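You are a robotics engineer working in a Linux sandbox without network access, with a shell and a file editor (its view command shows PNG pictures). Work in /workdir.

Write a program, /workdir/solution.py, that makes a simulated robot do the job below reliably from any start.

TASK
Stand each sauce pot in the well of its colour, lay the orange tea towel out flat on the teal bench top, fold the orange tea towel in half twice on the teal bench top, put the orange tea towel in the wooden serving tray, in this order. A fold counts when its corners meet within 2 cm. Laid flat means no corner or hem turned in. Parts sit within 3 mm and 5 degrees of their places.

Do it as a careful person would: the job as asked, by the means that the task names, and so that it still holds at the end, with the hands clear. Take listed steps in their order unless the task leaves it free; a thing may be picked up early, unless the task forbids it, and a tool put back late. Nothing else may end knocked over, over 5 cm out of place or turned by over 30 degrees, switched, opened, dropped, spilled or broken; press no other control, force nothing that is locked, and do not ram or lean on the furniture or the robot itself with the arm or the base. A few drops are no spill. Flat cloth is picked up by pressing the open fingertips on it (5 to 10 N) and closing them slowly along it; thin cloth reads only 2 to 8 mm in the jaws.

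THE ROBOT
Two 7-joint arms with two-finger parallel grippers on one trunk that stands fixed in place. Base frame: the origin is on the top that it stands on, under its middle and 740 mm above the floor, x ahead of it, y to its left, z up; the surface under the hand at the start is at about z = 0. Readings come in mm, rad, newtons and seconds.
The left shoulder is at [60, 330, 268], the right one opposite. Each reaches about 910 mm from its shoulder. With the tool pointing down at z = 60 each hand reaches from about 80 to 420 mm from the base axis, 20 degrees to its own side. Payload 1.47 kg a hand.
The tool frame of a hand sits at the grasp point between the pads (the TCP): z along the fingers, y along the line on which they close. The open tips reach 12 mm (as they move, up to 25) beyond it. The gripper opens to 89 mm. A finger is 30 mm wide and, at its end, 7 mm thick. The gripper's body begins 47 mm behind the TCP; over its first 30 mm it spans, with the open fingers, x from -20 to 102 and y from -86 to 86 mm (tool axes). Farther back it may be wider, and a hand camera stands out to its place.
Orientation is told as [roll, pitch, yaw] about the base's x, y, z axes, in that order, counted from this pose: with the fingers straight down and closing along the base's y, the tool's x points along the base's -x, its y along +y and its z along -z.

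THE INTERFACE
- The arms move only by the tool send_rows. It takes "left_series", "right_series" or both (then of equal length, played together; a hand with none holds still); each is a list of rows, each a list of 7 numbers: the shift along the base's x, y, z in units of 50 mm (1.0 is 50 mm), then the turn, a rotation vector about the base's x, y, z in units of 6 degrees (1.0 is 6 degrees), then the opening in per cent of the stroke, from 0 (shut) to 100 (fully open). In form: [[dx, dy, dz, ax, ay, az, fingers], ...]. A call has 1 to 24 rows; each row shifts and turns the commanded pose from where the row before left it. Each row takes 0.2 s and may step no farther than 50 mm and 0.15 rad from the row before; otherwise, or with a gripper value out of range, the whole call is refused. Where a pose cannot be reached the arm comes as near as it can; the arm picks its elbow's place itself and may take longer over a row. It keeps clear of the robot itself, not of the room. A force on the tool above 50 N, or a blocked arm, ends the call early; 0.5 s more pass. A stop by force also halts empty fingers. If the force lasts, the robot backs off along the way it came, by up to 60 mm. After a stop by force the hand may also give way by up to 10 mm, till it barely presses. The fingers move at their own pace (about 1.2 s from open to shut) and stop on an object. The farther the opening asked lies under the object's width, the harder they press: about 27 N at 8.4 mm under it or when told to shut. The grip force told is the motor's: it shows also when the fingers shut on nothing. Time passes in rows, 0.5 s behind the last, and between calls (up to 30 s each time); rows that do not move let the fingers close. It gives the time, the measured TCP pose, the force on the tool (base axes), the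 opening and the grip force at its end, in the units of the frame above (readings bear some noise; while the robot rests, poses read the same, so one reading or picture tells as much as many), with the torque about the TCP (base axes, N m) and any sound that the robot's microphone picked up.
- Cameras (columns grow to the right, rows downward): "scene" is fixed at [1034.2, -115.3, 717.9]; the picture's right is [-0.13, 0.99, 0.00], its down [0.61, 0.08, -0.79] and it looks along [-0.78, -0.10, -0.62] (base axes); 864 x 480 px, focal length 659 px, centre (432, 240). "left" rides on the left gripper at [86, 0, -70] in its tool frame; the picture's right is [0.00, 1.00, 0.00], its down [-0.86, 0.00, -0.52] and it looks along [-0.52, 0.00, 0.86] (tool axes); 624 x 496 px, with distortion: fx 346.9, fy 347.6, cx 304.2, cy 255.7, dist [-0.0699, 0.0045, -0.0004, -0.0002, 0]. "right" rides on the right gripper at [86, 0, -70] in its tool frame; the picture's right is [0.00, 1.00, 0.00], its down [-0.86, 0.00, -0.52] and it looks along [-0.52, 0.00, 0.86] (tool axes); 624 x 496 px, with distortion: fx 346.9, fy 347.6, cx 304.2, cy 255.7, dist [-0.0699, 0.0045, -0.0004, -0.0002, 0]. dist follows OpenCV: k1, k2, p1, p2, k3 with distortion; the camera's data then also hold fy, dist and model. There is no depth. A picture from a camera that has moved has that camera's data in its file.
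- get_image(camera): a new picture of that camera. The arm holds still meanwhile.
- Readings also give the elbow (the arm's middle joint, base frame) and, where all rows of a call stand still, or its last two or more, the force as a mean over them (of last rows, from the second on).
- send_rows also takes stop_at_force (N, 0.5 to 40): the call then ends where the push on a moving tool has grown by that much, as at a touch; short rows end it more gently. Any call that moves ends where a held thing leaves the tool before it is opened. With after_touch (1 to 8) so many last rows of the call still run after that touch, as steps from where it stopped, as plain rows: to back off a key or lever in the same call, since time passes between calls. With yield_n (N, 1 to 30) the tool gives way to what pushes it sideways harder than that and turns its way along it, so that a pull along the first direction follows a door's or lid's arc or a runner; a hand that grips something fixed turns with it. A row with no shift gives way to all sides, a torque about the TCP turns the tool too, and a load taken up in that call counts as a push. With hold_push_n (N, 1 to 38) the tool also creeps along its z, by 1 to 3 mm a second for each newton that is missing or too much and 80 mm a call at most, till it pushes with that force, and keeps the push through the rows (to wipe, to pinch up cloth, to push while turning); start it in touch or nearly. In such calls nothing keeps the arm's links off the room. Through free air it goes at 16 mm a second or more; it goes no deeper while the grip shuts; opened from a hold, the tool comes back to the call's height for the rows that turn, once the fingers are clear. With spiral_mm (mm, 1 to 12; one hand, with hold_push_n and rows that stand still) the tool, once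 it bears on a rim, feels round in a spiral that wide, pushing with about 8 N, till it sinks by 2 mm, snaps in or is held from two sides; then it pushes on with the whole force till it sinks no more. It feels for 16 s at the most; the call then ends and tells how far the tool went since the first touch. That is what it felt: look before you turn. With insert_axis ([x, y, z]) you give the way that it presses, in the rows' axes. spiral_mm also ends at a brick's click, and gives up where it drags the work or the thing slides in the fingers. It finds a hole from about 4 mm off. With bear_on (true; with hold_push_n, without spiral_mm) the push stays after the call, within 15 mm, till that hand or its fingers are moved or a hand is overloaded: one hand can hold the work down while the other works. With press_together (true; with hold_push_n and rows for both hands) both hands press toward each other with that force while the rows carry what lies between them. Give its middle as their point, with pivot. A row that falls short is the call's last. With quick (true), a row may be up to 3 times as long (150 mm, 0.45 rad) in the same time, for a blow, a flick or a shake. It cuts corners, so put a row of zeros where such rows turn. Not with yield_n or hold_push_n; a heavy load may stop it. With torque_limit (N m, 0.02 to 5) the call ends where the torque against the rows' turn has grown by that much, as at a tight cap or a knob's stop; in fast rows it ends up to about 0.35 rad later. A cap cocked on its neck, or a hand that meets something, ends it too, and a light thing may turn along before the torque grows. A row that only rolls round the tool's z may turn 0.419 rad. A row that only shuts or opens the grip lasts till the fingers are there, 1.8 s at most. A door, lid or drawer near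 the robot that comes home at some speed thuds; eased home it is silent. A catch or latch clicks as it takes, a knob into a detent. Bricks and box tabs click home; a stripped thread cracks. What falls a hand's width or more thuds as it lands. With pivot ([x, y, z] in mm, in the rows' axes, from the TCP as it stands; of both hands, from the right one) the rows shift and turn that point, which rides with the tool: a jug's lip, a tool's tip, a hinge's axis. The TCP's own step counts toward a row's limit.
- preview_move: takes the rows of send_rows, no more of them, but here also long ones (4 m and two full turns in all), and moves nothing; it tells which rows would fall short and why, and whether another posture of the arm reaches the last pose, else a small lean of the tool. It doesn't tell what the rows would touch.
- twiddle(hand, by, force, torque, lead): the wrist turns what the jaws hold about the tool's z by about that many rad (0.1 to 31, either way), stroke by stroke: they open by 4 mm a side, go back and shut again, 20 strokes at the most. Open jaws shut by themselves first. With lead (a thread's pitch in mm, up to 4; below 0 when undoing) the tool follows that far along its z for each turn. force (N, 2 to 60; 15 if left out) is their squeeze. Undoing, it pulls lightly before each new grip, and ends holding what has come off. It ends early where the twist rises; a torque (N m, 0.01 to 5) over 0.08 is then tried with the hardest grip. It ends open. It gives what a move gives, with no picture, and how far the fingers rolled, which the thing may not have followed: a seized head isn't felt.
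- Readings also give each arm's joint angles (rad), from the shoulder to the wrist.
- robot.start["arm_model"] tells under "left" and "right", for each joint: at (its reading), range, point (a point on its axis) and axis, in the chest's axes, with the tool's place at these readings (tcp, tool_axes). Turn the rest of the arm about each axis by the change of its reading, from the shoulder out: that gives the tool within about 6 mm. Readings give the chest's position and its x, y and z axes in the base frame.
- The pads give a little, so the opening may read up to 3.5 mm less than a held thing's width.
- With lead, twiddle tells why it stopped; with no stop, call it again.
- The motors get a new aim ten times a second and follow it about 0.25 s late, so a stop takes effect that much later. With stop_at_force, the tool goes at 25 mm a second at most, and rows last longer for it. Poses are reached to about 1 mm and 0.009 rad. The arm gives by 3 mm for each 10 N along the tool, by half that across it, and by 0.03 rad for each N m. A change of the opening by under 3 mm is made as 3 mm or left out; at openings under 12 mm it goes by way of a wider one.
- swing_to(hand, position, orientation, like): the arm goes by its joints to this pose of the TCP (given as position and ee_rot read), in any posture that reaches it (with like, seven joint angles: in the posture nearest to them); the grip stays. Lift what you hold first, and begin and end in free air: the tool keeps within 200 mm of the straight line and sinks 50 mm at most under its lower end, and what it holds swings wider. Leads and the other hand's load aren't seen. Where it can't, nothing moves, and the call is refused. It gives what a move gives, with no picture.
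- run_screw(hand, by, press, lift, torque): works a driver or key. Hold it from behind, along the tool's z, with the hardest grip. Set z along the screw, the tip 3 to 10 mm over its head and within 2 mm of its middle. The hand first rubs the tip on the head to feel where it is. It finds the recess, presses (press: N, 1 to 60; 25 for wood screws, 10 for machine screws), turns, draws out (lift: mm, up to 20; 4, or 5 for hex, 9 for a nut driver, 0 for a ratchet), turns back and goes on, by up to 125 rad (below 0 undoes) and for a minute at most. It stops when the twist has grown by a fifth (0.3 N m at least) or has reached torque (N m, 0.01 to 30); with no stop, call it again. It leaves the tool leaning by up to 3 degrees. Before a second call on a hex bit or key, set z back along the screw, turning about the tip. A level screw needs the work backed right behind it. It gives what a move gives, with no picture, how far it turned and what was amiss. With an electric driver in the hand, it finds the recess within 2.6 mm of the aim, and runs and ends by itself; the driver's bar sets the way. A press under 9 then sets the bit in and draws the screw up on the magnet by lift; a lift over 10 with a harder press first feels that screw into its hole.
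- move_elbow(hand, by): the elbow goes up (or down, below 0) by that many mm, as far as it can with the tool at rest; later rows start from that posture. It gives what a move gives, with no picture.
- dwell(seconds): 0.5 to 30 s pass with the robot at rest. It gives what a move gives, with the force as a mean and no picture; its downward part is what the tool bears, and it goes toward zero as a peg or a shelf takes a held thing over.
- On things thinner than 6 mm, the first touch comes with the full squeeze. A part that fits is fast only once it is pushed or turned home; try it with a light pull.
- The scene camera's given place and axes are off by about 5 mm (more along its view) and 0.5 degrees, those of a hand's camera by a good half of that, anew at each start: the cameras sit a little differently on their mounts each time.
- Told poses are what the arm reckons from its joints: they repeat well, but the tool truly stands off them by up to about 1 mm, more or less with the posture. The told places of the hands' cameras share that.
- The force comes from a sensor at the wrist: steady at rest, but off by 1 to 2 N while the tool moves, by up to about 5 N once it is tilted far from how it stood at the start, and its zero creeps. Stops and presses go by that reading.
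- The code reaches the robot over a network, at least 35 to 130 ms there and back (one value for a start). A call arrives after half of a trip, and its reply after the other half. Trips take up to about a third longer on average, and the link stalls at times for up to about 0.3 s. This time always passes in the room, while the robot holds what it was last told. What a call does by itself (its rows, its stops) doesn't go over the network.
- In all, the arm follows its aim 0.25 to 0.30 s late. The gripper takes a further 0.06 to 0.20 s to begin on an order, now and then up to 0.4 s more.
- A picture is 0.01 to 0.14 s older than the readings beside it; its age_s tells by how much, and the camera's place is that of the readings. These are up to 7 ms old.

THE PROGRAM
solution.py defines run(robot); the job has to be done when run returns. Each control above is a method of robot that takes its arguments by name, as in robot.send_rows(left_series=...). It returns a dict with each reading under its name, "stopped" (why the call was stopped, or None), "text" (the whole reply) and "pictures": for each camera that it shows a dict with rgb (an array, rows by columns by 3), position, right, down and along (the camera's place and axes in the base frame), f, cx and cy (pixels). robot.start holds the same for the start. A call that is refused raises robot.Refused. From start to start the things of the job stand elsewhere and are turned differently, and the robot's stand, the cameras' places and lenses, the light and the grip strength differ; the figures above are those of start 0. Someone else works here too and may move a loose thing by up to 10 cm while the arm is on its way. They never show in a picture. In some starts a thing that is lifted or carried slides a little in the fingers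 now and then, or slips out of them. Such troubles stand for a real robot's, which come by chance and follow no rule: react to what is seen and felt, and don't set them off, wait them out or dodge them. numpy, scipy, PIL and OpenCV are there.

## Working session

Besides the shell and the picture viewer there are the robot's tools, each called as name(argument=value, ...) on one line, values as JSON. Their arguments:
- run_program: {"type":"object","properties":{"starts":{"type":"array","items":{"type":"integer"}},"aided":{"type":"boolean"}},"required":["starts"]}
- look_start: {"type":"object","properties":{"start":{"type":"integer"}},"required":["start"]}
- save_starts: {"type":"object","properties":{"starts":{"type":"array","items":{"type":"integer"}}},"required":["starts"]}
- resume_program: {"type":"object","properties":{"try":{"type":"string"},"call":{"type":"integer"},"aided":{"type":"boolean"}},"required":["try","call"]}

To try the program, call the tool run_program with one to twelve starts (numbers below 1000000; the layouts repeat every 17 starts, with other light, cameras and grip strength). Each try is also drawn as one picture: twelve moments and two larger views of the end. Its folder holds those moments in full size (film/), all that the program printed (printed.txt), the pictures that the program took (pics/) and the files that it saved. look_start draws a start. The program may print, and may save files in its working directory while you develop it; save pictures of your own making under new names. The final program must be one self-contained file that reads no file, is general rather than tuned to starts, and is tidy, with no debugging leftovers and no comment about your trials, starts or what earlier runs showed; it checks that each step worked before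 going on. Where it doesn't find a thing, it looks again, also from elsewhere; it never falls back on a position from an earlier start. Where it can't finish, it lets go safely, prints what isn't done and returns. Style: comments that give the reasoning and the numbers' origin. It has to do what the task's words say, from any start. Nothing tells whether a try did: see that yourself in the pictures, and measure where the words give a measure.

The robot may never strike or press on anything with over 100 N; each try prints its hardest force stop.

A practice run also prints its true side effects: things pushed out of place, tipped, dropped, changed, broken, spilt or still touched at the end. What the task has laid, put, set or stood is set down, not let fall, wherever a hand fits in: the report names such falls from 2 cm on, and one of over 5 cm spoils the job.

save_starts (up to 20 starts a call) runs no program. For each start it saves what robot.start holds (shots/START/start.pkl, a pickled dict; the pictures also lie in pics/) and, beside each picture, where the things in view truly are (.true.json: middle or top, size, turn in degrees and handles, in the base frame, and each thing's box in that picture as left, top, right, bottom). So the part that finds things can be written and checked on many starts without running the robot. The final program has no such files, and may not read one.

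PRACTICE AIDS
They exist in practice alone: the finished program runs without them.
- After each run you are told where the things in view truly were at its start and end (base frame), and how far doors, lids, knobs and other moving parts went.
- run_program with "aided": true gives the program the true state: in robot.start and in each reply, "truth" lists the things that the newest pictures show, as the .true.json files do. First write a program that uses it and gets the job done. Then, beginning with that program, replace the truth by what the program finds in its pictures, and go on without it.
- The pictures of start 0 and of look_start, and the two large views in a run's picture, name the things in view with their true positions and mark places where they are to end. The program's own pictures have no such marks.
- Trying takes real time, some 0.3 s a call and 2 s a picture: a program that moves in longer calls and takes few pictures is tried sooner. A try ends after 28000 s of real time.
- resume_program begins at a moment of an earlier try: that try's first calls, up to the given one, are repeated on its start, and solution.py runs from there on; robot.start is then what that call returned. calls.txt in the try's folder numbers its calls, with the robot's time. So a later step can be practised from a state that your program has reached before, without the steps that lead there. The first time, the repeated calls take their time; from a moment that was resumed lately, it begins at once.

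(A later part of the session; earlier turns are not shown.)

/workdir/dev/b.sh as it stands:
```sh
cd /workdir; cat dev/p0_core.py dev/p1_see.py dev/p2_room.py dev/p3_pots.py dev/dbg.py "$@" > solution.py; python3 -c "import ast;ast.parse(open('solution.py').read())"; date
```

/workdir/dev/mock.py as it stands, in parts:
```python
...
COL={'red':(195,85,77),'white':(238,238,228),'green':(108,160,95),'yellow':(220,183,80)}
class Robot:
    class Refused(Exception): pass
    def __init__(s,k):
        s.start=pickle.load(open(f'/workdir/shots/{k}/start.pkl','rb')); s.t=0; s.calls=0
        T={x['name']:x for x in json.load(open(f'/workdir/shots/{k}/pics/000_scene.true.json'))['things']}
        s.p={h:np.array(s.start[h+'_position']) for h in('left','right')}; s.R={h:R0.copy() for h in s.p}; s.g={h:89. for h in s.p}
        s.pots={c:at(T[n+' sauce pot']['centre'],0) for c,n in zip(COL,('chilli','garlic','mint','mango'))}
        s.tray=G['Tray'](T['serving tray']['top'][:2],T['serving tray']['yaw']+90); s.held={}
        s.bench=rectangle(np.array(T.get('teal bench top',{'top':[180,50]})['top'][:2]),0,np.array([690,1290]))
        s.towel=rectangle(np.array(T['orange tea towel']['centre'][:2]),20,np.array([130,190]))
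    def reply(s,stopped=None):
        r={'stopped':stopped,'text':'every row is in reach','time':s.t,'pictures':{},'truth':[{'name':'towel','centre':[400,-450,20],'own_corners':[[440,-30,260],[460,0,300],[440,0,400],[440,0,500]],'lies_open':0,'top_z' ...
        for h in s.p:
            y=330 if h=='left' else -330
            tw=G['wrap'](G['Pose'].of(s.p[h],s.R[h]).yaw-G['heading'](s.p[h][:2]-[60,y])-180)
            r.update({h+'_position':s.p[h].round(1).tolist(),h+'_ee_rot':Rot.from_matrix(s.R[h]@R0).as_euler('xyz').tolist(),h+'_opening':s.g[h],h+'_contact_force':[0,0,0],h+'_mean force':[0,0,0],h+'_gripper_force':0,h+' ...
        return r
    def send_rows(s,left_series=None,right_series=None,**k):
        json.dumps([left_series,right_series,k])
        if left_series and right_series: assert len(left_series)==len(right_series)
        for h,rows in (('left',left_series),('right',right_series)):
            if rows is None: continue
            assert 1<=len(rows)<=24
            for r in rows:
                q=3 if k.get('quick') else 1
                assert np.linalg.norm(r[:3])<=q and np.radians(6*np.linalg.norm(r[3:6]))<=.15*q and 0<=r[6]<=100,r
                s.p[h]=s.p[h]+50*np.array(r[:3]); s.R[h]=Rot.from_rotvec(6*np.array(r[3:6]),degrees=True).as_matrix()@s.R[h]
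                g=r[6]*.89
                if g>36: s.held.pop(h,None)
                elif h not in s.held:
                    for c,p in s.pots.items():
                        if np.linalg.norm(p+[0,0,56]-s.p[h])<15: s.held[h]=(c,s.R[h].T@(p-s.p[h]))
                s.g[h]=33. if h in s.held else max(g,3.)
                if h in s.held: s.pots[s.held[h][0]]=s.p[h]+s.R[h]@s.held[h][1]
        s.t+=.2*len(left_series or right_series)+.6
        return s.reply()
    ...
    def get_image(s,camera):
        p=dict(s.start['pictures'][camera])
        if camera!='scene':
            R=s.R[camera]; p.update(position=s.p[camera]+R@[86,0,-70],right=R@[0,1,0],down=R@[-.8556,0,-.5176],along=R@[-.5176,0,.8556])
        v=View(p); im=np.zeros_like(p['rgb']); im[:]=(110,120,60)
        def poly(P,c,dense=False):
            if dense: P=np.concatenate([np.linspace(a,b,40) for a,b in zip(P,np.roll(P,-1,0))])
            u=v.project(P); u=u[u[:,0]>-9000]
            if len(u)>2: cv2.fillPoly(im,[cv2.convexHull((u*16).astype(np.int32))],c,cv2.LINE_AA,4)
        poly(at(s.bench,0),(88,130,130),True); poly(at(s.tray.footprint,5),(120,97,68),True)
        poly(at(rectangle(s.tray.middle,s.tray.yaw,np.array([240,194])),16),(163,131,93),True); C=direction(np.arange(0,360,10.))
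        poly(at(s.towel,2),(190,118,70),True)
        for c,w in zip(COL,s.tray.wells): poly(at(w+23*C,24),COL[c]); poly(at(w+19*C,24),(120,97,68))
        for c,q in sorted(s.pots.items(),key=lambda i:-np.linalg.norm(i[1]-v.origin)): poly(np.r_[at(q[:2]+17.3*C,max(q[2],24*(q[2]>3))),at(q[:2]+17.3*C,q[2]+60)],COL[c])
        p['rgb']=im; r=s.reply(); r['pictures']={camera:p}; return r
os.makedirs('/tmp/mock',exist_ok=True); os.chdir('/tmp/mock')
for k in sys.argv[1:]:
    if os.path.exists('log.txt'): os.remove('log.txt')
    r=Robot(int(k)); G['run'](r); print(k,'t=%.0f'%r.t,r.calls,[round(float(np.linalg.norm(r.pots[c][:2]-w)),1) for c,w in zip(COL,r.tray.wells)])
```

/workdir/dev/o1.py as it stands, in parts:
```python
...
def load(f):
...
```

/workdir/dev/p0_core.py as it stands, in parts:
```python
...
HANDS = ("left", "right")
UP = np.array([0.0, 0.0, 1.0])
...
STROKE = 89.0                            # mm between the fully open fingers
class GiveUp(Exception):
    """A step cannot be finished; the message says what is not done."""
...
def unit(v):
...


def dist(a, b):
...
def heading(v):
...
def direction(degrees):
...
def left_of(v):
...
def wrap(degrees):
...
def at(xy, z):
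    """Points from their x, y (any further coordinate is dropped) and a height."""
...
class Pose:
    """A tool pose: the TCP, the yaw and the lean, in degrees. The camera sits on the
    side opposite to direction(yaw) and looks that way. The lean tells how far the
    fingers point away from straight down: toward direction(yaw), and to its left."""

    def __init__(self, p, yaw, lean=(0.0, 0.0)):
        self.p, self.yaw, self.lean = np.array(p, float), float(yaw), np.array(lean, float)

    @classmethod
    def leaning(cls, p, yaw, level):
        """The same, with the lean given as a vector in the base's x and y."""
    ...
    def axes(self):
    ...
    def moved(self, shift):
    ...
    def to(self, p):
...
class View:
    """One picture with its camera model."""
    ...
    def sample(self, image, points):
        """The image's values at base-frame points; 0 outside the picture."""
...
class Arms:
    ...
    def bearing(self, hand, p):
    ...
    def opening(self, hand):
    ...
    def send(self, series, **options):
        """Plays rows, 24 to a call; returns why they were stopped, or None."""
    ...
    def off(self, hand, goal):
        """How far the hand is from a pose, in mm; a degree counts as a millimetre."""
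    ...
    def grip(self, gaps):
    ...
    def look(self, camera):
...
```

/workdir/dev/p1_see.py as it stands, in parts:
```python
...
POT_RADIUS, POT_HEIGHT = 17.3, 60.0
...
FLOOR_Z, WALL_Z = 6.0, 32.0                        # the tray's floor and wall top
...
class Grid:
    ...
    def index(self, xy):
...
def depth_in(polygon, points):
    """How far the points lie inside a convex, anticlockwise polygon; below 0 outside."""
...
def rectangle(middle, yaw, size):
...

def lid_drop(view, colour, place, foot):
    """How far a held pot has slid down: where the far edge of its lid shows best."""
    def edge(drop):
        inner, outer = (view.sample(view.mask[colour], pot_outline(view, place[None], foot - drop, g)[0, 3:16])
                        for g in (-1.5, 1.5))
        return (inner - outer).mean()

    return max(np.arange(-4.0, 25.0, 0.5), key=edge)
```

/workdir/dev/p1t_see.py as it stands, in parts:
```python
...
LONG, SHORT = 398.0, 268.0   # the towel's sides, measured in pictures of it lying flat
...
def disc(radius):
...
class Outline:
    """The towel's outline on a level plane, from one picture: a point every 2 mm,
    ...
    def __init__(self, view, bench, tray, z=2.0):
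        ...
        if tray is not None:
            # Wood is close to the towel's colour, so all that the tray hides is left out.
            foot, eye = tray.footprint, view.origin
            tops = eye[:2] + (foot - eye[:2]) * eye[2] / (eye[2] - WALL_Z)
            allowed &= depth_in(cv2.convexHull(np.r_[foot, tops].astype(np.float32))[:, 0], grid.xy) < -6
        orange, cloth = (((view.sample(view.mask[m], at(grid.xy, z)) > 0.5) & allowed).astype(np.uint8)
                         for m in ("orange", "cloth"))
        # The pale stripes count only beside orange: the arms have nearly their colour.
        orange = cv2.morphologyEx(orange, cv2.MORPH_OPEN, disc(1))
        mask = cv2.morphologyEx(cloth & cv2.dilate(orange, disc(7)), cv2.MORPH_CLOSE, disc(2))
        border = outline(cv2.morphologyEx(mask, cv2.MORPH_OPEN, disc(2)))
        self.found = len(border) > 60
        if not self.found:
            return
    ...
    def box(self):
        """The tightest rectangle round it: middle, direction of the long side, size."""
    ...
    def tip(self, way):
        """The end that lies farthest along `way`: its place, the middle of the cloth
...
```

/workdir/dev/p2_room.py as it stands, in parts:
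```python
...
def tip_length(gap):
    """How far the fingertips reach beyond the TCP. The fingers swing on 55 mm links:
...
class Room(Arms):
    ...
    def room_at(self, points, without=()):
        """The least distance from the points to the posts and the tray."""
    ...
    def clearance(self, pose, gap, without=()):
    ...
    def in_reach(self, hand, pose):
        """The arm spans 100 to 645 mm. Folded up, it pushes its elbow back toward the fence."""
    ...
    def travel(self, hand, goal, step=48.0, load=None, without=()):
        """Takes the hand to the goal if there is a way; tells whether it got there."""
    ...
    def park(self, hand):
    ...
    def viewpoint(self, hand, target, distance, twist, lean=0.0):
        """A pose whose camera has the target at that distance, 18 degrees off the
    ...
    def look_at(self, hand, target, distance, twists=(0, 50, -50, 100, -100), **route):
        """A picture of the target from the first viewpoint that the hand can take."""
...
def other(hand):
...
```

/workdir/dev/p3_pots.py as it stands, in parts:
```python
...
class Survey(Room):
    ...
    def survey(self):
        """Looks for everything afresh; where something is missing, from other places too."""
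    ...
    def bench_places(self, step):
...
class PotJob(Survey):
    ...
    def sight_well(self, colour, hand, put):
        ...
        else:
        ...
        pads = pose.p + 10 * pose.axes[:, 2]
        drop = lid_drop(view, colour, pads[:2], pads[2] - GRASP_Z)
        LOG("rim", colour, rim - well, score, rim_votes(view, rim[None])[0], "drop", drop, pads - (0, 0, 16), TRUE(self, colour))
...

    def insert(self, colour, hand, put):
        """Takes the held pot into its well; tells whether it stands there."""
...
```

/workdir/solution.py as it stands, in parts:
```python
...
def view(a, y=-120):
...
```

View /workdir/v/a.png

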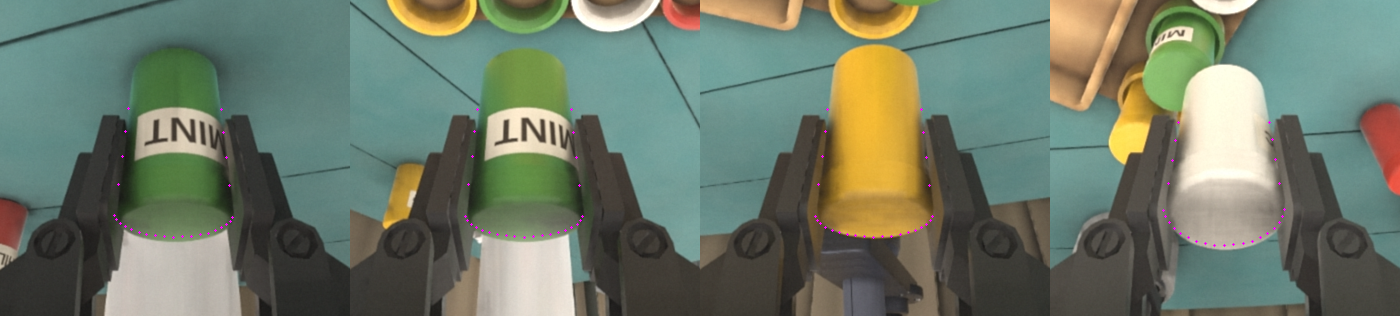

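```bash
cd /workdir; python3 - <<'EOF'
p='dev/p1_see.py'; s=open(p).read()
s=s[:s.index('def lid_drop')]+'''def pot_drop(view, place, foot):
    """How far a held pot has slid down: where the far edge of its lid and the near
    edge of its foot both show best."""
    away = direction(heading(place - view.origin[:2]) + np.linspace(-50, 50, 15))

    def edges(drop):
        contrast = 1.0
        for outward, z in ((away, foot + POT_HEIGHT - drop), (-away, foot - drop)):
            inner, outer = (view.sample(view.colour, at(place + (POT_RADIUS + g) * outward, z)) for g in (-1.5, 1.5))
            contrast *= np.linalg.norm(inner - outer, axis=1).clip(0, 0.25).mean()
        return contrast * (1 - abs(drop) / 60)

    return max(np.arange(-4.0, 25.0, 0.5), key=edges)
'''
open(p,'w').write(s)
p='dev/p3_pots.py'; s=open(p).read()
s=s.replace('lid_drop(view, colour, pads','pot_drop(view, pads'); open(p,'w').write(s)
p='dev/p1t_see.py'; s=open(p).read()
s=s.replace('''        mask = cv2.morphologyEx(cloth & cv2.dilate(orange, disc(7)), cv2.MORPH_CLOSE, disc(2))
''','''        mask = cv2.morphologyEx(orange, cv2.MORPH_CLOSE, disc(6)) | cloth & cv2.dilate(orange, disc(7))
        mask = cv2.morphologyEx(mask, cv2.MORPH_CLOSE, disc(2))
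''').replace('''        orange = cv2.morphologyEx(orange, cv2.MORPH_OPEN, disc(1))
''','''        orange = cv2.morphologyEx(orange, cv2.MORPH_OPEN, np.ones((2, 2), np.uint8)) & orange
''')
open(p,'w').write(s)
EOF
python3 - <<'EOF'
import sys; sys.path.insert(0,'/workdir/dev')
from o1 import *
for n,c in (('037','green'),('042','green'),('059','yellow'),('064','yellow'),('085','white'),('090','white'),('107','red'),('111','red')):
    v=View(load(f'/workdir/runs/006_start0/pics/{n}_right.png'),np.array([0.5,0.9,2.8,-0.1,-0.2,-0.1])); p=v.picture
    C=np.array([p[k] for k in('right','down','along')]).T; Ct=np.array([[0,1,0],[-.8556,0,-.5176],[-.5176,0,.8556]]).T; R=C@Ct.T
    pads=p['position']+R@(-86,0,80); print(c,pot_drop(v,pads[:2],pads[2]-46),end='; ')
EOF
cat > dev/p4_towel.py <<'EOF'


# ------------------------------------------------------------ handling cloth

AHEAD = np.array([1.0, 0.0])
EDGE_GAP, HEM_IN, END_IN = 40.0, 14.0, 21.0
SLOPE = 1.15   # mm along the bench for each mm down while laying: the cloth stays taut


class ClothHands(PotJob):
    """Pinching, lifting and laying. The lead hand is the one on the towel's side of
    the bench, the aid is the other. Places are those of the fingertips."""

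    def choose_sides(self):
        if not self.heap:
            self.survey()
        if not self.heap:
            raise GiveUp("the towel was not found")
        self.lead = "right" if self.heap[0][1] < self.tray.middle[1] else "left"
        self.aid = other(self.lead)
        self.side = np.array([0.0, np.sign(self.shoulder[self.lead][1])])
        self.yaw = heading(-self.side)   # both hands close across the towel's length
        self.last_seen, self.heap = np.array(self.heap[0][:2]), []
        self.areas = {way: self.work_area(way) for way in (1, -1)}

    def tips(self, hand):
        pose = self.pose(hand)
        return pose.p + tip_length(self.opening(hand)) * pose.axes[:, 2]

    def tips_at(self, hand, place, yaw, gap=0.0, most=40):
        """The pose with the fingertips there that leans least, from or toward the shoulder."""
        outward = direction(self.bearing(hand, place))
        for lean in sorted(range(-most, most + 1, 4), key=abs):
            pose = Pose.leaning(np.zeros(3), yaw, lean * outward)
            pose = pose.to(place - tip_length(gap) * pose.axes[:, 2])
            if self.in_reach(hand, pose):
                return pose
        return None

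    def lay_path(self, middle, way):
        """Where a long hem's middle goes to lay the towel round `middle`; `way` is 1 for
        a drag away from the robot and -1 for one toward it."""
        end = middle + way * (SHORT / 2 - 10) * AHEAD
        return [at(end - way * SLOPE * 260 * AHEAD, 265), at(end, 5)]

    def work_area(self, way):
        """The middle of the best place for the flat towel: well inside the bench, clear
        of the tray and the arms' feet, and in easy reach of both hands."""
        def cramp(middle):
            flat = rectangle(middle, 0, np.array([SHORT, LONG]))
            start = self.lay_path(middle, way)[0][:2]
            swept = np.concatenate([np.linspace(p - LONG / 2 * self.side, p + LONG / 2 * self.side, 9)
                                    for p in np.linspace(start, middle + way * SHORT / 2 * AHEAD, 5)])
            margins = (depth_in(self.bench, flat).min() - 15, self.room_at(at(swept, 5)),
                       depth_in(self.bench, start + way * 20 * AHEAD),
                       depth_in(self.bench, middle + 260 * self.side) + 20)
            return sum(max(0.0, 55 - m) ** 2 for m in margins) / 60

        def strain(middle):
            goals = [(hand, point + at(s * self.side, 0)) for point in self.lay_path(middle, way)
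                     for hand, s in ((self.aid, -178), (self.lead, 178), (self.lead, 235))]
            goals += [(hand, at(middle + s * self.side + x * AHEAD, 5)) for x in (-130, 130)
                      for hand, s in ((self.aid, -190), (self.lead, 190))]
            goals += [(self.lead, at(middle - 215 * self.side, 500)), (self.lead, at(middle - 70 * AHEAD, 5))]
            poses = [self.tips_at(hand, place, self.yaw) for hand, place in goals]
            return sum(100 if p is None else np.linalg.norm(p.lean) / (2 if p.p[2] < 100 else 8) for p in poses)

        places = [p for p in self.bench_places(15.0) if p[0] > 240 and -30 < p @ self.side < 520
                  and depth_in(self.bench, p) > SHORT / 2]
        costs = np.array([cramp(p) for p in places])
        best, least = None, np.inf
        for k in np.argsort(costs):
            if costs[k] >= least:
                break
            total = costs[k] + strain(places[k])
            best, least = (places[k], total) if total < least else (best, least)
        if best is None:
            raise GiveUp("no room was found to spread the towel")
        LOG("area", way, best, least, cramp(best))
        return best

    def go(self, paths, step=48.0, **options):
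        """Moves fingertips through way points, given for each hand as (place, yaw)."""
        poses = {h: [self.tips_at(h, np.array(p, float), yaw, self.gap[h]) for p, yaw in path]
                 for h, path in paths.items()}
        if any(p is None for path in poses.values() for p in path):
            LOG("   UNREACHABLE", [(h, [p for p, _ in path]) for h, path in paths.items()])
            return False
        return not self.move(poses, step, **options) and all(self.off(h, poses[h][-1]) < 15 for h in poses)

    def has_cloth(self, hand):
        return self.gap[hand] == 0 and self.opening(hand) > 1.2   # one layer reads 2.5 mm

    def stand_off(self, hand):
        """Takes an empty hand just out of the towel's space, toward its own side."""
        outward = self.side if hand == self.lead else -self.side
        place = at((360, self.last_seen[1]) + 370 * outward, 230)
        if (self.tips(hand) - place)[:2] @ outward < -20:
            self.gap[hand] = EDGE_GAP
            goal = self.tips_at(hand, place, self.yaw, EDGE_GAP)
            if goal is None or not self.travel(hand, goal):
                self.park(hand)

    def see_from(self, hand, place, distance, yaw=180.0, z=2.0):
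        """The towel's outline from above that place; by default with the picture's long
        side along the towel's length."""
        self.gap[hand] = STROKE
        for turn, lean in itertools.product((0, 20, -20, 45, -45), (-12, -24, 0, 12, -36)):
            twist = wrap(yaw + turn - self.bearing(hand, place) - 180)
            pose = self.viewpoint(hand, at(place, z), distance, twist, lean)
            if self.in_reach(hand, pose) and self.clearance(pose, STROKE) > 10 and self.travel(hand, pose):
                return self.outline_now(hand, z)
        return None

    def outline_now(self, hand, z=2.0):
        seen = Outline(self.look(hand), self.bench, self.tray, z)
        LOG("  pic", self.calls, hand, "t", self.now["time"], seen.found and (seen.area / LONG / SHORT, seen.box, seen.gaps, seen.free.mean()), TRUE(self, "towel"))
        return seen if seen.found else None

    def see_towel(self, distance=480.0):
        """The whole towel; it is looked for again if it is not, or only partly, in view."""
        seen = None
        for attempt in range(3):
            self.stand_off(self.aid)
            seen = self.see_from(self.lead, self.last_seen, distance + 30 * attempt)
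            if seen is not None:
                moved, self.last_seen = dist(seen.middle, self.last_seen), seen.middle
                if seen.free.mean() > 0.9 or moved < 25:
                    return seen
            elif attempt < 2:
                self.survey()
                self.choose_sides()
        if seen is None:
            raise GiveUp("the towel was not found")
        return seen

    def pinch_pose(self, hand, place, yaw, gap):
        """The hand just over flat cloth. It may lean a little, but only about the line on
        which it closes, so that both tips press alike."""
        for lean, turn in itertools.product((0, -7, 7, -14, 14, -21, 21), (0, 180)):
            pose = Pose(np.zeros(3), yaw + turn, (lean, 0))
            pose = pose.to(at(place, 8) - tip_length(gap) * pose.axes[:, 2])
            if self.in_reach(hand, pose) and self.clearance(pose, gap) > 3:
                return pose
        return None

    def hover(self, hand, place, yaw, gap):
        """Takes the hand to where its camera sees that place from close by, and looks."""
        self.gap[hand] = gap
        low = self.pinch_pose(hand, place, yaw, gap)
        if low is None:
            LOG("   no pinch pose", hand, place, yaw)
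            return None
        for height in (130, 100, 70):
            pose = low.moved(-height * low.axes[:, 2])
            if self.in_reach(hand, pose) and self.travel(hand, pose):
                return self.outline_now(hand)
        return None

    def pinch(self, hand, place, yaw, gap, thick=False):
        """Presses the open tips on the cloth with 7 N and closes them slowly along it.
        A heap is felt for first. Tells whether there is cloth in the jaws."""
        self.gap[hand] = gap
        pose = self.pinch_pose(hand, place, yaw, gap)
        if pose is None or not self.travel(hand, pose.moved((80 if thick else 45) * UP)):
            return False
        if thick:
            self.move({hand: pose.moved(35 * UP)}, 25.0)
            self.move({hand: pose}, 6.0, stop_at_force=6.0)
        else:
            self.move({hand: pose}, 20.0)
        gaps = np.r_[[gap] * 5, np.linspace(gap, 0, 5)[1:]]
        self.send({hand: [[0.0] * 6 + [100 * g / STROKE] for g in gaps.tolist()]}, hold_push_n=7.0)
        self.gap[hand] = 0.0
        LOG("  pinch", hand, place, pose.yaw, pose.lean[0], "->", self.tips(hand), self.opening(hand), self.now["time"])
        if not self.has_cloth(hand):
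            self.release([hand])
        return self.has_cloth(hand)

    def release(self, hands, slide=(0.0, 0.0), gap=32.0):
        """Opens the fingers, strokes the pinched ridge out along `slide`, and lifts."""
        self.grip(dict.fromkeys(hands, gap))
        if np.any(slide):
            self.move({h: self.pose(h).moved(at(slide, 0)) for h in hands}, 16.0)
        self.move({h: self.pose(h).moved(-75 * self.pose(h).axes[:, 2]) for h in hands}, 40.0)

    def drop_all(self):
        """Lowers whatever cloth the hands hold to the bench, and lets it go."""
        hands = [h for h in HANDS if self.gap[h] == 0]
        if hands:
            self.go({h: [(at(self.tips(h), 25), self.pose(h).yaw)] for h in hands}, 30.0)
            self.last_seen = np.mean([self.tips(h)[:2] for h in hands], axis=0)
            self.release(hands, gap=60.0)


# ------------------------------------------------------ laying the towel flat

def hem_pinch(corner, toward):
    """Where to pinch a corner by the hem that runs toward the given place, and that hem's
    direction and outward normal. One finger stands beside the hem and the other on the
    cloth, so that only a narrow strip is gathered."""
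    k = int(np.argmax(np.array(corner.sides) @ (toward - corner.place)))
    hem = corner.sides[k]
    inward = left_of(hem) * (1 - 2 * k)
    return corner.place + END_IN * hem + HEM_IN * inward, hem, -inward


def corner_flaw(corner, toward):
    """Near 0 for a square corner with straight sides, one of which runs toward the place."""
    skew = min(abs(wrap(heading(side) - heading(toward - corner.place))) for side in corner.sides)
    return abs(corner.angle - 90) / 20 + max(0.0, corner.crooked - 1.5) / 2 + skew / 20


class Flatten(ClothHands):
    """Lifted by the two corners of a long hem, the towel hangs flat and can be laid
    flat. In a heap these corners are not to be seen, so gravity finds them: the end
    that trails last is a corner, the end that trails last from a corner is the opposite
    one, and when the towel is laid from these two the other two stick out."""

    def is_flat(self, seen):
        size = seen.box[2]
        return (seen.area > 0.965 * LONG * SHORT and np.abs(size - (LONG, SHORT)).max() < 14
                and seen.gaps.max() < 12)

    def trail(self, start, top, end, low):
        """The lead hand lifts what it holds over `start` and lays it out toward `end`."""
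        here = self.tips(self.lead)
        return (self.go({self.lead: [(at(here, 60), self.pose(self.lead).yaw)]}, 30.0)
                and self.has_cloth(self.lead)
                and self.go({self.lead: [(at((here[:2] + start) / 2, top * 0.8), self.yaw), (at(start, top), self.yaw)]})
                and self.has_cloth(self.lead)
                and self.go({self.lead: [(at(end, low), self.yaw)]}, 35.0) and self.has_cloth(self.lead))

    def draw_out(self, seen):
        """Takes the heap by its thickest part and trails it toward the aid's side."""
        middle = (self.areas[1] + self.areas[-1]) / 2
        cells = seen.cells[::15]
        depth = np.linalg.norm(cells[:, None] - seen.points[::4], axis=2).min(axis=1)
        order = np.argsort(-depth + self.chance.uniform(0, 15, len(depth)))
        spots = (p for p in cells[order] if self.pinch_pose(self.lead, p, self.yaw, 50.0))
        spot = next(spots, None)
        if spot is None:
            raise GiveUp("the towel lies out of reach")
        if self.pinch(self.lead, spot, self.yaw, 50.0, thick=True):
            self.last_seen = middle - 200 * self.side
            self.stand_off(self.aid)
            self.trail(middle + 250 * self.side, 450, middle - 190 * self.side, 70)
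            self.drop_all()
            self.last_seen = middle

    def take_end(self, hand, seen, way):
        """Pinches the towel across the end that lies farthest along `way`."""
        for close in (False, True):
            end, spot, plain = seen.tip(way)
            yaw = heading(unit(spot - end) * (1 if hand == self.lead else -1))
            yaw = self.yaw + np.clip(wrap(yaw - self.yaw), -50, 50)
            LOG("  end", hand, end, spot, plain)
            if not close:
                seen = self.hover(hand, spot, yaw, 50.0)
                if seen is None:
                    return False
        return plain and self.pinch(hand, spot, yaw, 50.0, thick=True)

    def take_corner(self, hand, corner, toward):
        """Pinches a corner by its hem. Returns how the hem's outward side lies to the
        hand's yaw (1 for its left, -1 for its right), or 0 if it was not taken."""
        for close in (False, True):
            spot, hem, outward = hem_pinch(corner, toward)
            yaw = heading(hem if hand == self.lead else -hem)
            if not close:
                seen = self.hover(hand, spot, yaw, EDGE_GAP)
                near = [c for c in (seen.corners if seen else []) if dist(c.place, corner.place) < 25]
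                if near:
                    corner = min(near, key=lambda c: dist(c.place, corner.place))
                elif seen is None or np.linalg.norm(seen.points - corner.place, axis=1).min() > 15:
                    return 0
        LOG("  corner", hand, corner.place, corner.angle, corner.crooked, bool(near))
        if not self.pinch(hand, spot, yaw, EDGE_GAP):
            return 0
        return int(np.sign(outward @ direction(yaw + 90)))

    def spread(self, way):
        """Lifts the towel with both hands, draws it taut between them and lays it down
        with a drag along `way`. Returns the distance between the hands, or 0."""
        middle = self.areas[way]
        held = {h: self.tips(h) for h in HANDS}
        span = np.clip(dist(*(p[:2] for p in held.values())) - 15, 215, 330)
        offset = {self.aid: -178.0, self.lead: span - 178.0}
        if not (self.go({h: [(at(p, max(p[2], 50)), self.pose(h).yaw)] for h, p in held.items()}, 25.0)
                and all(map(self.has_cloth, HANDS))
                and self.go({h: [(at(middle + offset[h] * self.side, 300), self.yaw)] for h in HANDS}, 35.0)
                and all(map(self.has_cloth, HANDS))):
            return 0
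        self.go({self.lead: [(at(middle + 270 * self.side, 300), self.yaw)]}, 10.0, stop_at_force=3.0)
        span = (self.tips(self.lead) - self.tips(self.aid))[:2] @ self.side - 4
        offset[self.lead] = span - 178.0
        LOG("  span", span, way, [self.opening(h) for h in HANDS], self.now["time"])
        DEBUG_LOOK(self)
        self.go({self.lead: [(at(middle + offset[self.lead] * self.side, 300), self.yaw)]})
        start, end = self.lay_path(middle, way)
        self.last_seen = middle
        for points, step in (([start], 35.0), (np.linspace(start, end, 4)[1:], 28.0)):
            if not (self.go({h: [(p + at(offset[h] * self.side, 0), self.yaw) for p in points] for h in HANDS}, step)
                    and all(map(self.has_cloth, HANDS))):
                return 0
        return span

    def lay_by_hem(self, outward):
        """Lays the towel with the pinched strips' free edges leading, so that they can be
        stroked out flat."""
        way = int(np.sign(outward * direction(self.yaw + 90)[0]))
        if self.spread(way):
            self.release(HANDS, 45 * way * AHEAD)

    def long_hem(self, seen):
        """The two corners, the lead's first, that look most like the ends of a long hem."""
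        pairs = []
        for a, b in itertools.permutations(seen.corners, 2):
            length = dist(a.place, b.place)
            if 300 < length < LONG + 20 and unit(a.place - b.place) @ self.side > 0.5:
                (p, e, m), (q, f, n) = hem_pinch(a, b.place), hem_pinch(b, a.place)
                if (m @ n > 0 and self.pinch_pose(self.lead, p, heading(e), EDGE_GAP)
                        and self.pinch_pose(self.aid, q, heading(-f), EDGE_GAP)):
                    pairs.append((corner_flaw(a, b.place) + corner_flaw(b, a.place) + abs(length - LONG) / 25, a, b))
        LOG("  pairs", [(c, a.place, b.place) for c, a, b in pairs])
        # The more of the towel lies open, the surer it is that its corners are real ones.
        limit = 2.0 + 12 * max(0.0, seen.area / (LONG * SHORT) - 0.5)
        return min((p for p in pairs if p[0] < limit), key=lambda p: p[0], default=None)

    def by_opposite_corners(self, seen):
        """From a towel with a corner at the lead's end to one laid from a long hem."""
        middle = (self.areas[1] + self.areas[-1]) / 2 - 20 * AHEAD
        if not self.take_end(self.lead, seen, self.side):
            return
        self.last_seen = middle - 200 * self.side
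        self.stand_off(self.aid)
        if not self.trail(middle - 215 * self.side, 500, middle + 170 * self.side, 165):
            return
        seen = self.see_from(self.aid, middle - 130 * self.side, 300.0, self.yaw + 45 * -self.side[1])
        if seen is None or not self.take_end(self.aid, seen, -self.side):
            return
        way = -1
        for _ in range(2):
            span = self.spread(way)
            if not span:
                return
            self.release([self.lead], 30 * way * AHEAD, 45.0)
            held = self.tips(self.aid)[:2]
            seen = self.see_from(self.lead, self.last_seen + 30 * self.side, 460.0)
            options = [(corner_flaw(c, held) + abs(dist(c.place, held) - 372) / 30, c)
                       for c in (seen.corners if seen else [])
                       if 270 < dist(c.place, held) < LONG and abs(c.place[0] - held[0]) > 90]
            LOG("  options", [(f, c.place) for f, c in options])
            if not options:
                return
            outward = self.take_corner(self.lead, min(options, key=lambda o: o[0])[1], held)
            if outward:
                self.lay_by_hem(outward)
            return

    def lay_flat(self):
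        drawn = False
        for _ in range(14):
            seen = self.see_towel()
            if self.is_flat(seen):
                return seen
            pair = self.long_hem(seen)
            LOG("FLATTEN", "hem" if pair else "opposite" if drawn else "draw", self.now["time"])
            if pair:
                _, a, b = pair
                outward = self.take_corner(self.lead, a, b.place)
                if outward and self.take_corner(self.aid, b, a.place):
                    self.lay_by_hem(outward)
            elif drawn:
                self.by_opposite_corners(seen)
            else:
                self.draw_out(seen)
            drawn = not (pair or drawn)
            self.drop_all()
            DEBUG_LIMIT(self)
        raise GiveUp("the towel could not be laid flat")


# ------------------------------------------------- folding and putting it away

class TowelJob(Flatten):
    """A fold is made from its crease: pinched there and lifted, the two halves hang side
    by side, and they stay so when the towel is laid down with a drag."""

    def __init__(self, robot):
        super().__init__(robot)
        self.chance = np.random.default_rng(0)   # so that a repeated try differs a little

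    def fold_lengthwise(self, seen):
        middle, yaw, size = seen.box
        along = direction(yaw) * np.sign(direction(yaw) @ self.side)
        for hand, sign in ((self.lead, 1), (self.aid, -1)):
            rim = seen.points[(seen.points - middle) @ along * sign > size[0] / 2 - 60]
            across = (rim - middle) @ left_of(along)
            spot = middle + sign * (size[0] / 2 - 18) * along + (across.min() + across.max()) / 2 * left_of(along)
            if not self.pinch(hand, spot, heading(-along), EDGE_GAP):
                return False
        held = {h: (self.tips(h), self.pose(h).yaw) for h in HANDS}
        goal = (self.areas[1] + self.areas[-1]) / 2
        way = left_of(along) * -np.sign(left_of(along)[0])
        if not (self.go({h: [(at(p, 165), y)] for h, (p, y) in held.items()}, 25.0) and all(map(self.has_cloth, HANDS))):
            return False
        DEBUG_LOOK(self)
        end = ((goal - middle) @ way + 67) * way
        if not self.go({h: [(at(p[:2] + end - 170 * way, 150), y), (at(p[:2] + end - 150 * way, 125), y),
                            (at(p[:2] + end, 7), y)] for h, (p, y) in held.items()}, 16.0):
            return False
        self.release(HANDS, 45 * way)
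        self.last_seen = middle + end - 67 * way
        return True

    def fold_across(self, seen):
        middle, yaw, size = seen.box
        way = -direction(yaw) * np.sign(direction(yaw) @ self.side)
        hand = self.lead
        if not self.pinch(hand, middle, heading(way) + 90, 50.0):
            return False
        yaw = self.pose(hand).yaw
        if not (self.go({hand: [(at(middle, 235), yaw)]}, 25.0) and self.has_cloth(hand)):
            return False
        DEBUG_LOOK(self)
        if not self.go({hand: [(at(middle - 100 * way, 215), yaw), (at(middle - 80 * way, 190), yaw),
                               (at(middle + 140 * way, 9), yaw)]}, 16.0):
            return False
        self.release([hand], 45 * way, 36.0)
        self.last_seen, self.crease = middle + 45 * way, way
        return True

    def put_in_tray(self, seen):
        middle, yaw, size = seen.box
        out = direction(yaw) * np.sign(direction(yaw) @ self.crease)
        spot = middle + (size[0] / 2 - 20) * out
        plans = []
        for hand, sign, turn in itertools.product(HANDS, (-1, 1), (90, -90)):
            way = sign * direction(self.tray.yaw)
            take = self.pinch_pose(hand, spot, heading(out) + turn, 50.0)
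            yaw = take and take.yaw + heading(way) - heading(out)
            path = [at(self.tray.middle - 105 * way, 300), at(self.tray.middle - 112 * way, 205),
                    at(self.tray.middle + 88 * way, FLOOR_Z + 9)]
            poses = take and [self.tips_at(hand, p, yaw) for p in path]
            if poses and all(poses):
                cost = sum(np.linalg.norm(p.lean) for p in poses + [take]) + 12 * (sign > 0) + abs(self.twist(hand, poses[0]) - self.twist(hand, take)) / 20
                plans.append((cost, hand, take, yaw, path, way))
        if not plans:
            raise GiveUp("no hand reaches both the towel and the tray")
        _, hand, take, yaw, path, way = min(plans, key=lambda p: p[0])
        LOG("TRAY", hand, spot, take.yaw, yaw, way, _)
        self.park(other(hand))
        if not self.pinch(hand, spot, take.yaw, 50.0):
            return False
        self.go({hand: [(at(spot - 60 * out, 110), take.yaw), (at(spot - 90 * out, 300), take.yaw)]}, 25.0)
        DEBUG_LOOK(self)
        self.travel(hand, self.tips_at(hand, path[0], yaw), 30.0)
        self.go({hand: [(p, yaw) for p in path[1:]]}, 14.0)
        self.release([hand], gap=22.0)
        self.hand = hand
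        return True

    def do_towel(self):
        self.choose_sides()
        seen = self.lay_flat()
        LOG("FOLD1", self.now["time"])
        self.fold_lengthwise(seen)
        self.drop_all()
        seen = self.see_towel()
        LOG("FOLD2", self.now["time"])
        self.fold_across(seen)
        self.drop_all()
        seen = self.see_towel(380.0)
        self.put_in_tray(seen)
        self.drop_all()
        self.look_at(self.hand, at(self.tray.middle, 10), 380.0)
        LOG("END", self.now["time"], TRUE(self, "towel"))
EOF
cat > dev/dbg.py <<'EOF'

import time as _time, traceback as _tb
np.set_printoptions(precision=2, suppress=True, linewidth=200)
def _f(x):
    if isinstance(x, (float, np.floating)): return '%.3g' % x if abs(x) < 100 else '%.0f' % x
    if isinstance(x, np.ndarray):
        m = np.abs(x).max() if x.size else 0
        return str(np.round(x.astype(float), 2).tolist() if m < 5 else np.round(x.astype(float), 1).tolist() if m < 100 else np.round(x).astype(int).tolist()).replace(' ', '')
    if isinstance(x, (tuple, list)): return '(' + ' '.join(map(_f, x)) + ')'
    if isinstance(x, dict): return '{' + ' '.join(_f(np.array(v) if isinstance(v, list) else v) for v in x.values()) + '}'
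    return str(x)
def LOG(*a):
    with open('log.txt', 'a') as f: print(*map(_f, a), file=f)
def truth(a, name):
    r = [x for x in a.now.get('truth') or [] if name in x['name']]
    return r[0] if r else None
def TRUE(a, name):
    t = truth(a, {'red': 'chilli', 'white': 'garlic', 'green': 'mint', 'yellow': 'mango'}.get(name, name))
    return t and {k: v for k, v in t.items() if k in (('own_corners', 'lies_open', 'top_z') if name == 'towel' else ('centre', 'tilt'))}
def DEBUG_LOOK(a):
    if a.aided: a.look('scene'); LOG('  scene', a.calls, TRUE(a, 'towel'))
def DEBUG_LIMIT(a):
    if a.now['time'] > T_LIMIT: raise GiveUp('time')
T_LIMIT = 480
class Dbg(TowelJob):
    calls = 0
    def note(self, reply):
        self.calls += 1
        if reply.get('stopped') and 'as was asked' not in reply['stopped']: LOG('   STOP', self.calls, reply['stopped'][:110])
        for h in HANDS:
            if reply.get(h + '_elbow', [0])[0] < -100: LOG('   ELBOW', self.calls, h, np.array(reply[h + '_elbow']))
        return super().note(reply)
    def reaches(self, paths):
        self.calls += 1
        r = super().reaches(paths)
        if not r: LOG('   short', self.calls, [(h, p[-1].p, p[-1].yaw, p[-1].lean) for h, p in paths.items()])
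        return r
    def move(self, paths, step=48.0, **o):
        r = super().move(paths, step, **o)
        for h, p in paths.items():
            g = p if isinstance(p, Pose) else p[-1]
            if not r and self.off(h, g) > 8: LOG('   OFF', self.calls, h, self.pose(h).p, g.p, g.yaw, g.lean)
        return r
def main(robot, *steps):
    j = Dbg(robot); j.aided = bool(robot.start.get('truth'))
    try:
        for s in steps: s(j)
    except GiveUp as e: LOG('GIVEUP', e); print('GIVEUP', e)
    except Exception: LOG(_tb.format_exc()); print(_tb.format_exc()[-300:])
    j.drop_all() if hasattr(j, 'lead') else None
    for h in HANDS: j.park(h)
    LOG('done', j.now['time'], _time.process_time())
EOF
cat > dev/e4.py <<'EOF'
def run(robot):
    main(robot, Dbg.survey, Dbg.stand_pots, Dbg.do_towel)
EOF
echo 'cd /workdir; cat dev/p0_core.py dev/p1_see.py dev/p1t_see.py dev/p2_room.py dev/p3_pots.py dev/p4_towel.py dev/dbg.py "$@" > solution.py; python3 -c "import ast;ast.parse(open(\"solution.py\").read())"; date' > dev/b.sh
python3 - <<'EOF'
p='/workdir/dev/mock.py'; s=open(p).read()
s=s.replace("        s.towel=rectangle(np.array(T['orange tea towel']['centre'][:2]),20,np.array([130,190]))\n","        s.cloth=Cloth(np.array(T['orange tea towel']['centre'][:2]),k)\n")
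s=s.replace("class Robot:","""class Cloth:
    def __init__(s,c,k):
        s.n=(16,11); U=np.stack(np.meshgrid(np.linspace(-199,199,16),np.linspace(-134,134,11),indexing='ij'),-1).reshape(-1,2); s.U=U
        a=k*1.1; W=U@direction([a*57,a*57+90]); s.X=at(c+np.c_[50*np.sin(W[:,0]/70)+.1*W[:,1],90*np.sin(W[:,1]/90)+.1*W[:,0]],1.)
        s.D=np.linalg.norm(U[:,None]-U,axis=2); s.I,s.J=np.nonzero(np.triu(s.D<40,1)); s.L=s.D[s.I,s.J]; s.pin={}
    def step(s,tips):
        if not s.pin and s.X[:,2].max()<3: return
        X=s.X; N=len(X)
        for _ in range(8):
            X[:,2]=np.maximum(X[:,2]-12,1)
            for it in range(8):
                d=X[s.J]-X[s.I]; l=np.linalg.norm(d,axis=1)+1e-6; e=(l-s.L)/l; air=(X[s.I,2]>3)|(X[s.J,2]>3); c=(np.where(e>0,e,np.maximum(e,-1)*.5*air))[:,None]*d*.22
                w=np.where(X[:,2]>3,1,.5)
                for k in range(3): X[:,k]+=w*(np.bincount(s.I,c[:,k],N)-np.bincount(s.J,c[:,k],N))
                for h,(i,o) in s.pin.items():
                    d=X-tips[h]; l=np.linalg.norm(d,axis=1)+1e-6; X[:]=tips[h]+d*np.minimum(1,s.D[i]/l)[:,None]
                for h,(i,o) in s.pin.items(): X[i]=tips[h]
                X[:,2]=np.maximum(X[:,2],1)
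    def taut(s,tips):
        return len(s.pin)==2 and np.linalg.norm(tips['left']-tips['right'])>s.D[s.pin['left'][0],s.pin['right'][0]]
class Robot:""")
s=s.replace("[{'name':'towel','centre':[400,-450,20],'own_corners':[[440,-30,260],[460,0,300],[440,0,400],[440,0,500]],'lies_open':0,'top_z':0}]","[{'name':'towel','own_corners':s.cloth.X[[0,10,165,175]].round().tolist()}]")
s=s.replace("h+'_gripper_force':0,","h+'_gripper_force':0,h+'_elbow':[60,y,560],")
s=s.replace("""        for h,rows in (('left',left_series),('right',right_series)):
            if rows is None: continue
            assert 1<=len(rows)<=24
            for r in rows:
""","""        for n in range(len(left_series or right_series)):
            for h,rows in (('left',left_series),('right',right_series)):
                if rows is None: continue
                assert 1<=len(rows)<=24
                r=rows[n]
""")
s=s.replace("""                s.g[h]=33. if h in s.held else max(g,3.)
""","""                tip=s.p[h]+25*s.R[h][:,2]
                if g>10: s.cloth.pin.pop(h,None)
                elif g<1 and s.g[h]>5 and h not in s.held:
                    d=np.linalg.norm(s.cloth.X-tip,axis=1)
                    if d.min()<28: s.cloth.pin[h]=(d.argmin(),0)
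                s.g[h]=33. if h in s.held else max(g,3.*(h in s.cloth.pin))
""")
s=s.replace("""        s.t+=.2*len""","""            tips={h:s.p[h]+25*s.R[h][:,2] for h in s.p}; s.cloth.step(tips)
            if k.get('stop_at_force')==3 and s.cloth.taut(tips): return s.reply('as was asked')
            if np.linalg.norm(s.p['left']-s.p['right'])<190: print('hands close',s.calls,s.p)
        s.t+=.2*len""")
s=s.replace("        poly(at(s.towel,2),(190,118,70),True)\n","""        X=s.cloth.X.reshape(16,11,3)
        for i in range(15):
            for j in range(10): poly(X[i:i+2,j:j+2].reshape(4,3),(190,118,70))
""")
s=s.replace("p['rgb']=im;","p['rgb']=im; cv2.imwrite('%03d.jpg'%s.calls,im[:,:,::-1]);")
s=s.replace("    if os.path.exists('log.txt'): os.remove('log.txt')","    os.system('rm -f /tmp/mock/*')")
open(p,'w').write(s)
EOF
sh dev/b.sh dev/e4.py; time python3 dev/mock.py 0; cut -c1-200 /tmp/mock/log.txt | head -90
```

```text
green -1.5; green -4.0; yellow -4.0; yellow -0.5; white -2.5; white -2.0; red -0.5; red -0.5; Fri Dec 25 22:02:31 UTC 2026
GIVEUP the towel could not be laid flat
0 t=360 308 [1.5, 2.4, 1.4, 1.3]
survey 6 [[-132,-744],[396,-744],[432,-724],[452,-704],[472,-236],[480,404],[440,532],[428,544],[-132,544],[-144,532],[-144,-732]] ([330,30] 238) ((424 -440 97.9 0 40) (424 -440 54.4 0 90)) ((red ([13
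mount wells right 3 [0.08,-0.64,0.93,-0.1,-0.03,-0.01] 0.526
mount wells left 3 [-0.03,-0.59,0.71,-0.09,0.01,0.01] 0.484
plan green right [237,-385,56] 163 15 [228,-88,62] 235 36.2
take green right 1 [235,-384] [234,-384] None
rim green [-0.28,-0.28] 0.0946 [0.0,0.0,1.0,0.0] drop 0.5 [217,-103,126] None
lowered [-0.08,0.06,-1.56] [0.0,0.0,0.0] False
plan yellow right [3,-206,56] 265 15 [185,-62,62] 295 49.8
take yellow right 1 [4,-208] [3,-209] None
rim yellow [-0.47,0.28] 0.1 [0.0,0.0,0.0,1.0] drop 0.5 [192,-79,126] None
lowered [0.03,-0.0,-1.46] [0.0,0.0,0.0] False
plan white right [126,-591,56] 104 0 [266,-116,62] 176 62.4
take white right 1 [127,-591] [126,-591] None
rim white [0.09,0.28] 0.1 [0.0,1.0,0.0,0.0] drop 0 [220,-113,118] None
lowered [-0.02,0.07,-1.5] [0.0,0.0,0.0] False
plan red right [140,-227,56] 232 15 [308,-142,62] 177 81
take red right 1 [140,-229] [139,-229] None
rim red [0.75,-0.75] 0.1 [1.0,0.0,0.0,0.0] drop 0.5 [290,-142,126] None
lowered [-0.04,-0.01,-1.46] [0.0,0.0,0.0] False
check red 0.963 [-0.37,0.24]
check white 0.96 [-1.92,2.0]
check green 0.963 [-0.45,0.21]
check yellow 0.948 [0.29,1.08]
area 1 [246,-444] 64 60
area -1 [276,-399] 41.7 36.7
  pic 98 right t 98 (0.139 ([426,-448] 82.7 [226,86]) [31.0,16.7,35.4,3.7] 0.673) {[[406,-559,1],[433,-379,1],[435,-519,1],[462,-339,1]]}
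  pairs ()
FLATTEN draw 98
  pinch right [422,-474] 90 0 -> [422,-474,6] 3 106
  pic 112 right t 120 (0.128 ([262,-349] 93.3 [258,70]) [32.0,20.1,29.2,21.4] 1) {[[274,-425,1],[276,-453,1],[277,-450,1],[261,-479,1]]}
  pairs ()
FLATTEN opposite 120
  end right [260,-479] [260,-446] True
  pic 115 right t 123 (0.122 ([263,-350] 93.4 [254,68]) [32.3,19.6,27.6,20.3] 1) {[[274,-425,1],[276,-453,1],[277,-450,1],[261,-479,1]]}
  end right [261,-478] [260,-444] True
  pinch right [260,-444] 92.2 0 -> [260,-444,6] 3 129
  pic 127 left t 143 (0.051 ([244,-386] 89.7 [199,40]) [25.5,5.7,9.7,1.7] 0.878) {[[276,-285,1],[240,-350,1],[244,-510,1],[240,-590,127]]}
  end left [240,-286] [238,-320] True
  pic 130 left t 145 (0.0362 ([243,-359] 87.9 [144,40]) [2.7,1.4,11.2,9.0] 0.92) {[[276,-285,1],[240,-355,1],[244,-514,1],[241,-590,127]]}
  end left [262,-288] [239,-313] True
  pinch left [239,-313] 47.5 0 -> [238,-313,6] 3 151
  span 405 -1 (3 3) 155
  pic 147 right t 167 (0.58 ([260,-423] 90.2 [433,217]) [97.7,99.7,10.1,10.5] 1) {[[189,-226,1],[370,-327,1],[370,-523,1],[189,-618,1]]}
  options ((0.397 [371,-523]))
survey 186 [[-132,-744],[396,-744],[432,-724],[452,-704],[472,-236],[480,404],[440,532],[428,544],[-132,544],[-144,532],[-144,-732]] ([330,30] 238) ((182 -416 198 0 40) (182 -416 110 0 90)) ((green ([
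area 1 [246,-444] 64 60
area -1 [276,-399] 41.7 36.7
  pic 168 right t 191 (0.578 ([257,-421] 91 [433,220]) [98,100,9,11] 1) {[[178,-225,1],[367,-326,1],[369,-522,1],[189,-618,1]]}
  pairs ((6.63 [154,-628] [152,-212]))
FLATTEN draw 191
  pinch right [249,-351] 270 -14 -> [249,-350,6] 3 199
  pic 183 right t 216 (0.17 ([264,-403] 87.4 [362,74]) [18.4,27.7,18.0,26.6] 1) {[[250,-410,1],[268,-303,1],[267,-588,1],[265,-546,1]]}
  pairs ((9.03 [219,-547] [234,-248]) (6.2 [273,-584] [270,-223]))
FLATTEN opposite 216
  end right [269,-584] [263,-552] True
  pic 186 right t 219 (0.163 ([263,-403] 87.7 [361,70]) [16.8,24.9,18.2,26.6] 1) {[[250,-410,1],[268,-303,1],[267,-588,1],[265,-546,1]]}
  end right [269,-584] [263,-553] True
  pinch right [263,-553] 101 0 -> [263,-553,6] 3 225
  pic 198 left t 239 (0.0756 ([242,-369] 94.7 [223,50]) [29.8,12.7,16.2,1.9] 0.877) {[[232,-295,1],[245,-316,1],[252,-474,1],[241,-591,164]]}
  end left [238,-257] [233,-290] True
  pic 201 left t 241 (0.0471 ([239,-334] 97.6 [150,46]) [10.1,11.8,17.3,10.5] 0.904) {[[232,-295,1],[245,-324,1],[251,-478,1],[241,-591,164]]}
  end left [238,-259] [232,-291] True
  pinch left [232,-291] 79.4 0 -> [232,-291,6] 3 247
  span 415 -1 (3 3) 250
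  pic 218 right t 262 (0.591 ([270,-414] 90.2 [436,237]) [101,105,14,2] 1) {[[236,-211,1],[331,-283,1],[390,-517,1],[152,-635,1]]}
  options ((0.991 [391,-517]))
survey 282 [[-132,-744],[396,-744],[432,-724],[452,-704],[472,-236],[480,404],[440,532],[428,544],[-132,544],[-144,532],[-144,-732]] ([330,30] 238) ((206 -404 196 0 40) (206 -404 109 0 90)) ((green ([
area 1 [246,-444] 64 60
area -1 [276,-399] 41.7 36.7
  pic 239 right t 286 (0.589 ([268,-413] 90.9 [436,238]) [101,104,14,2] 1) {[[230,-212,1],[327,-282,1],[390,-516,1],[152,-635,1]]}
  pairs ((2.2 [390,-516] [221,-194]))
FLATTEN hem 286
  pic 242 right t 288 (0.58 ([269,-408] 91.6 [424,232]) [90,104,14,11] 0.977) {[[230,-212,1],[327,-282,1],[390,-516,1],[152,-635,1]]}
  corner right [390,-516] 91.5 0.412 True
  pinch right [369,-503] 115 0 -> [369,-503,7] 3 293
  pic 249 left t 298 (0.148 ([214,-264] 28.6 [177,151]) [2.2,4.2,53.2,55.1] 0.687) {[[230,-212,1],[326,-281,1],[404,-514,1],[162,-629,1]]}
  corner left [223,-197] 100 1.73 True
  pinch left [220,-222] 117 0 -> [220,-222,7] 3 303
  span 318 1 (3 3) 306
  pic 267 right t 320 (0.756 ([247,-418] 90.5 [365,246]) [15.0,24.9,12.3,4.3] 1) {[[328,-268,1],[144,-259,1],[335,-571,1],[129,-584,1]]}
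  pairs ((3.2 [128,-601] [122,-247]) (4.78 [370,-586] [369,-260]))
FLATTEN hem 320
  pic 270 right t 323 (0.751 ([247,-418] 90.3 [365,245]) [21.2,25.8,14.6,5.2] 0.971) {[[328,-268,1],[144,-259,1],[335,-571,1],[129,-584,1]]}
  corner right [129,-601] 84.9 0.922 True
  pinch right [141,-579] 94.4 0 -> [141,-578,7] 3 328
  pic 277 left t 330 (0.284 ([248,-312] 4.42 [238,147]) [2.4,23.7,25.8,3.0] 0.628) {[[328,-268,1],[144,-259,1],[335,-571,1],[141,-579,7]]}
  corner left [124,-248] 84.1 0.742 True
  pinch left [141,-266] 99.4 -14 -> [141,-266,7] 3 334
  span 369 -1 (3 3) 338
  pic 295 right t 352 (0.82 ([272,-396] 90 [391,243]) [2.2,2.3,12.6,3.1] 1) {[[374,-212,1],[169,-201,1],[379,-592,1],[152,-589,1]]}
real	0m38.722s
user	0m38.042s
sys	0m1.062s
```

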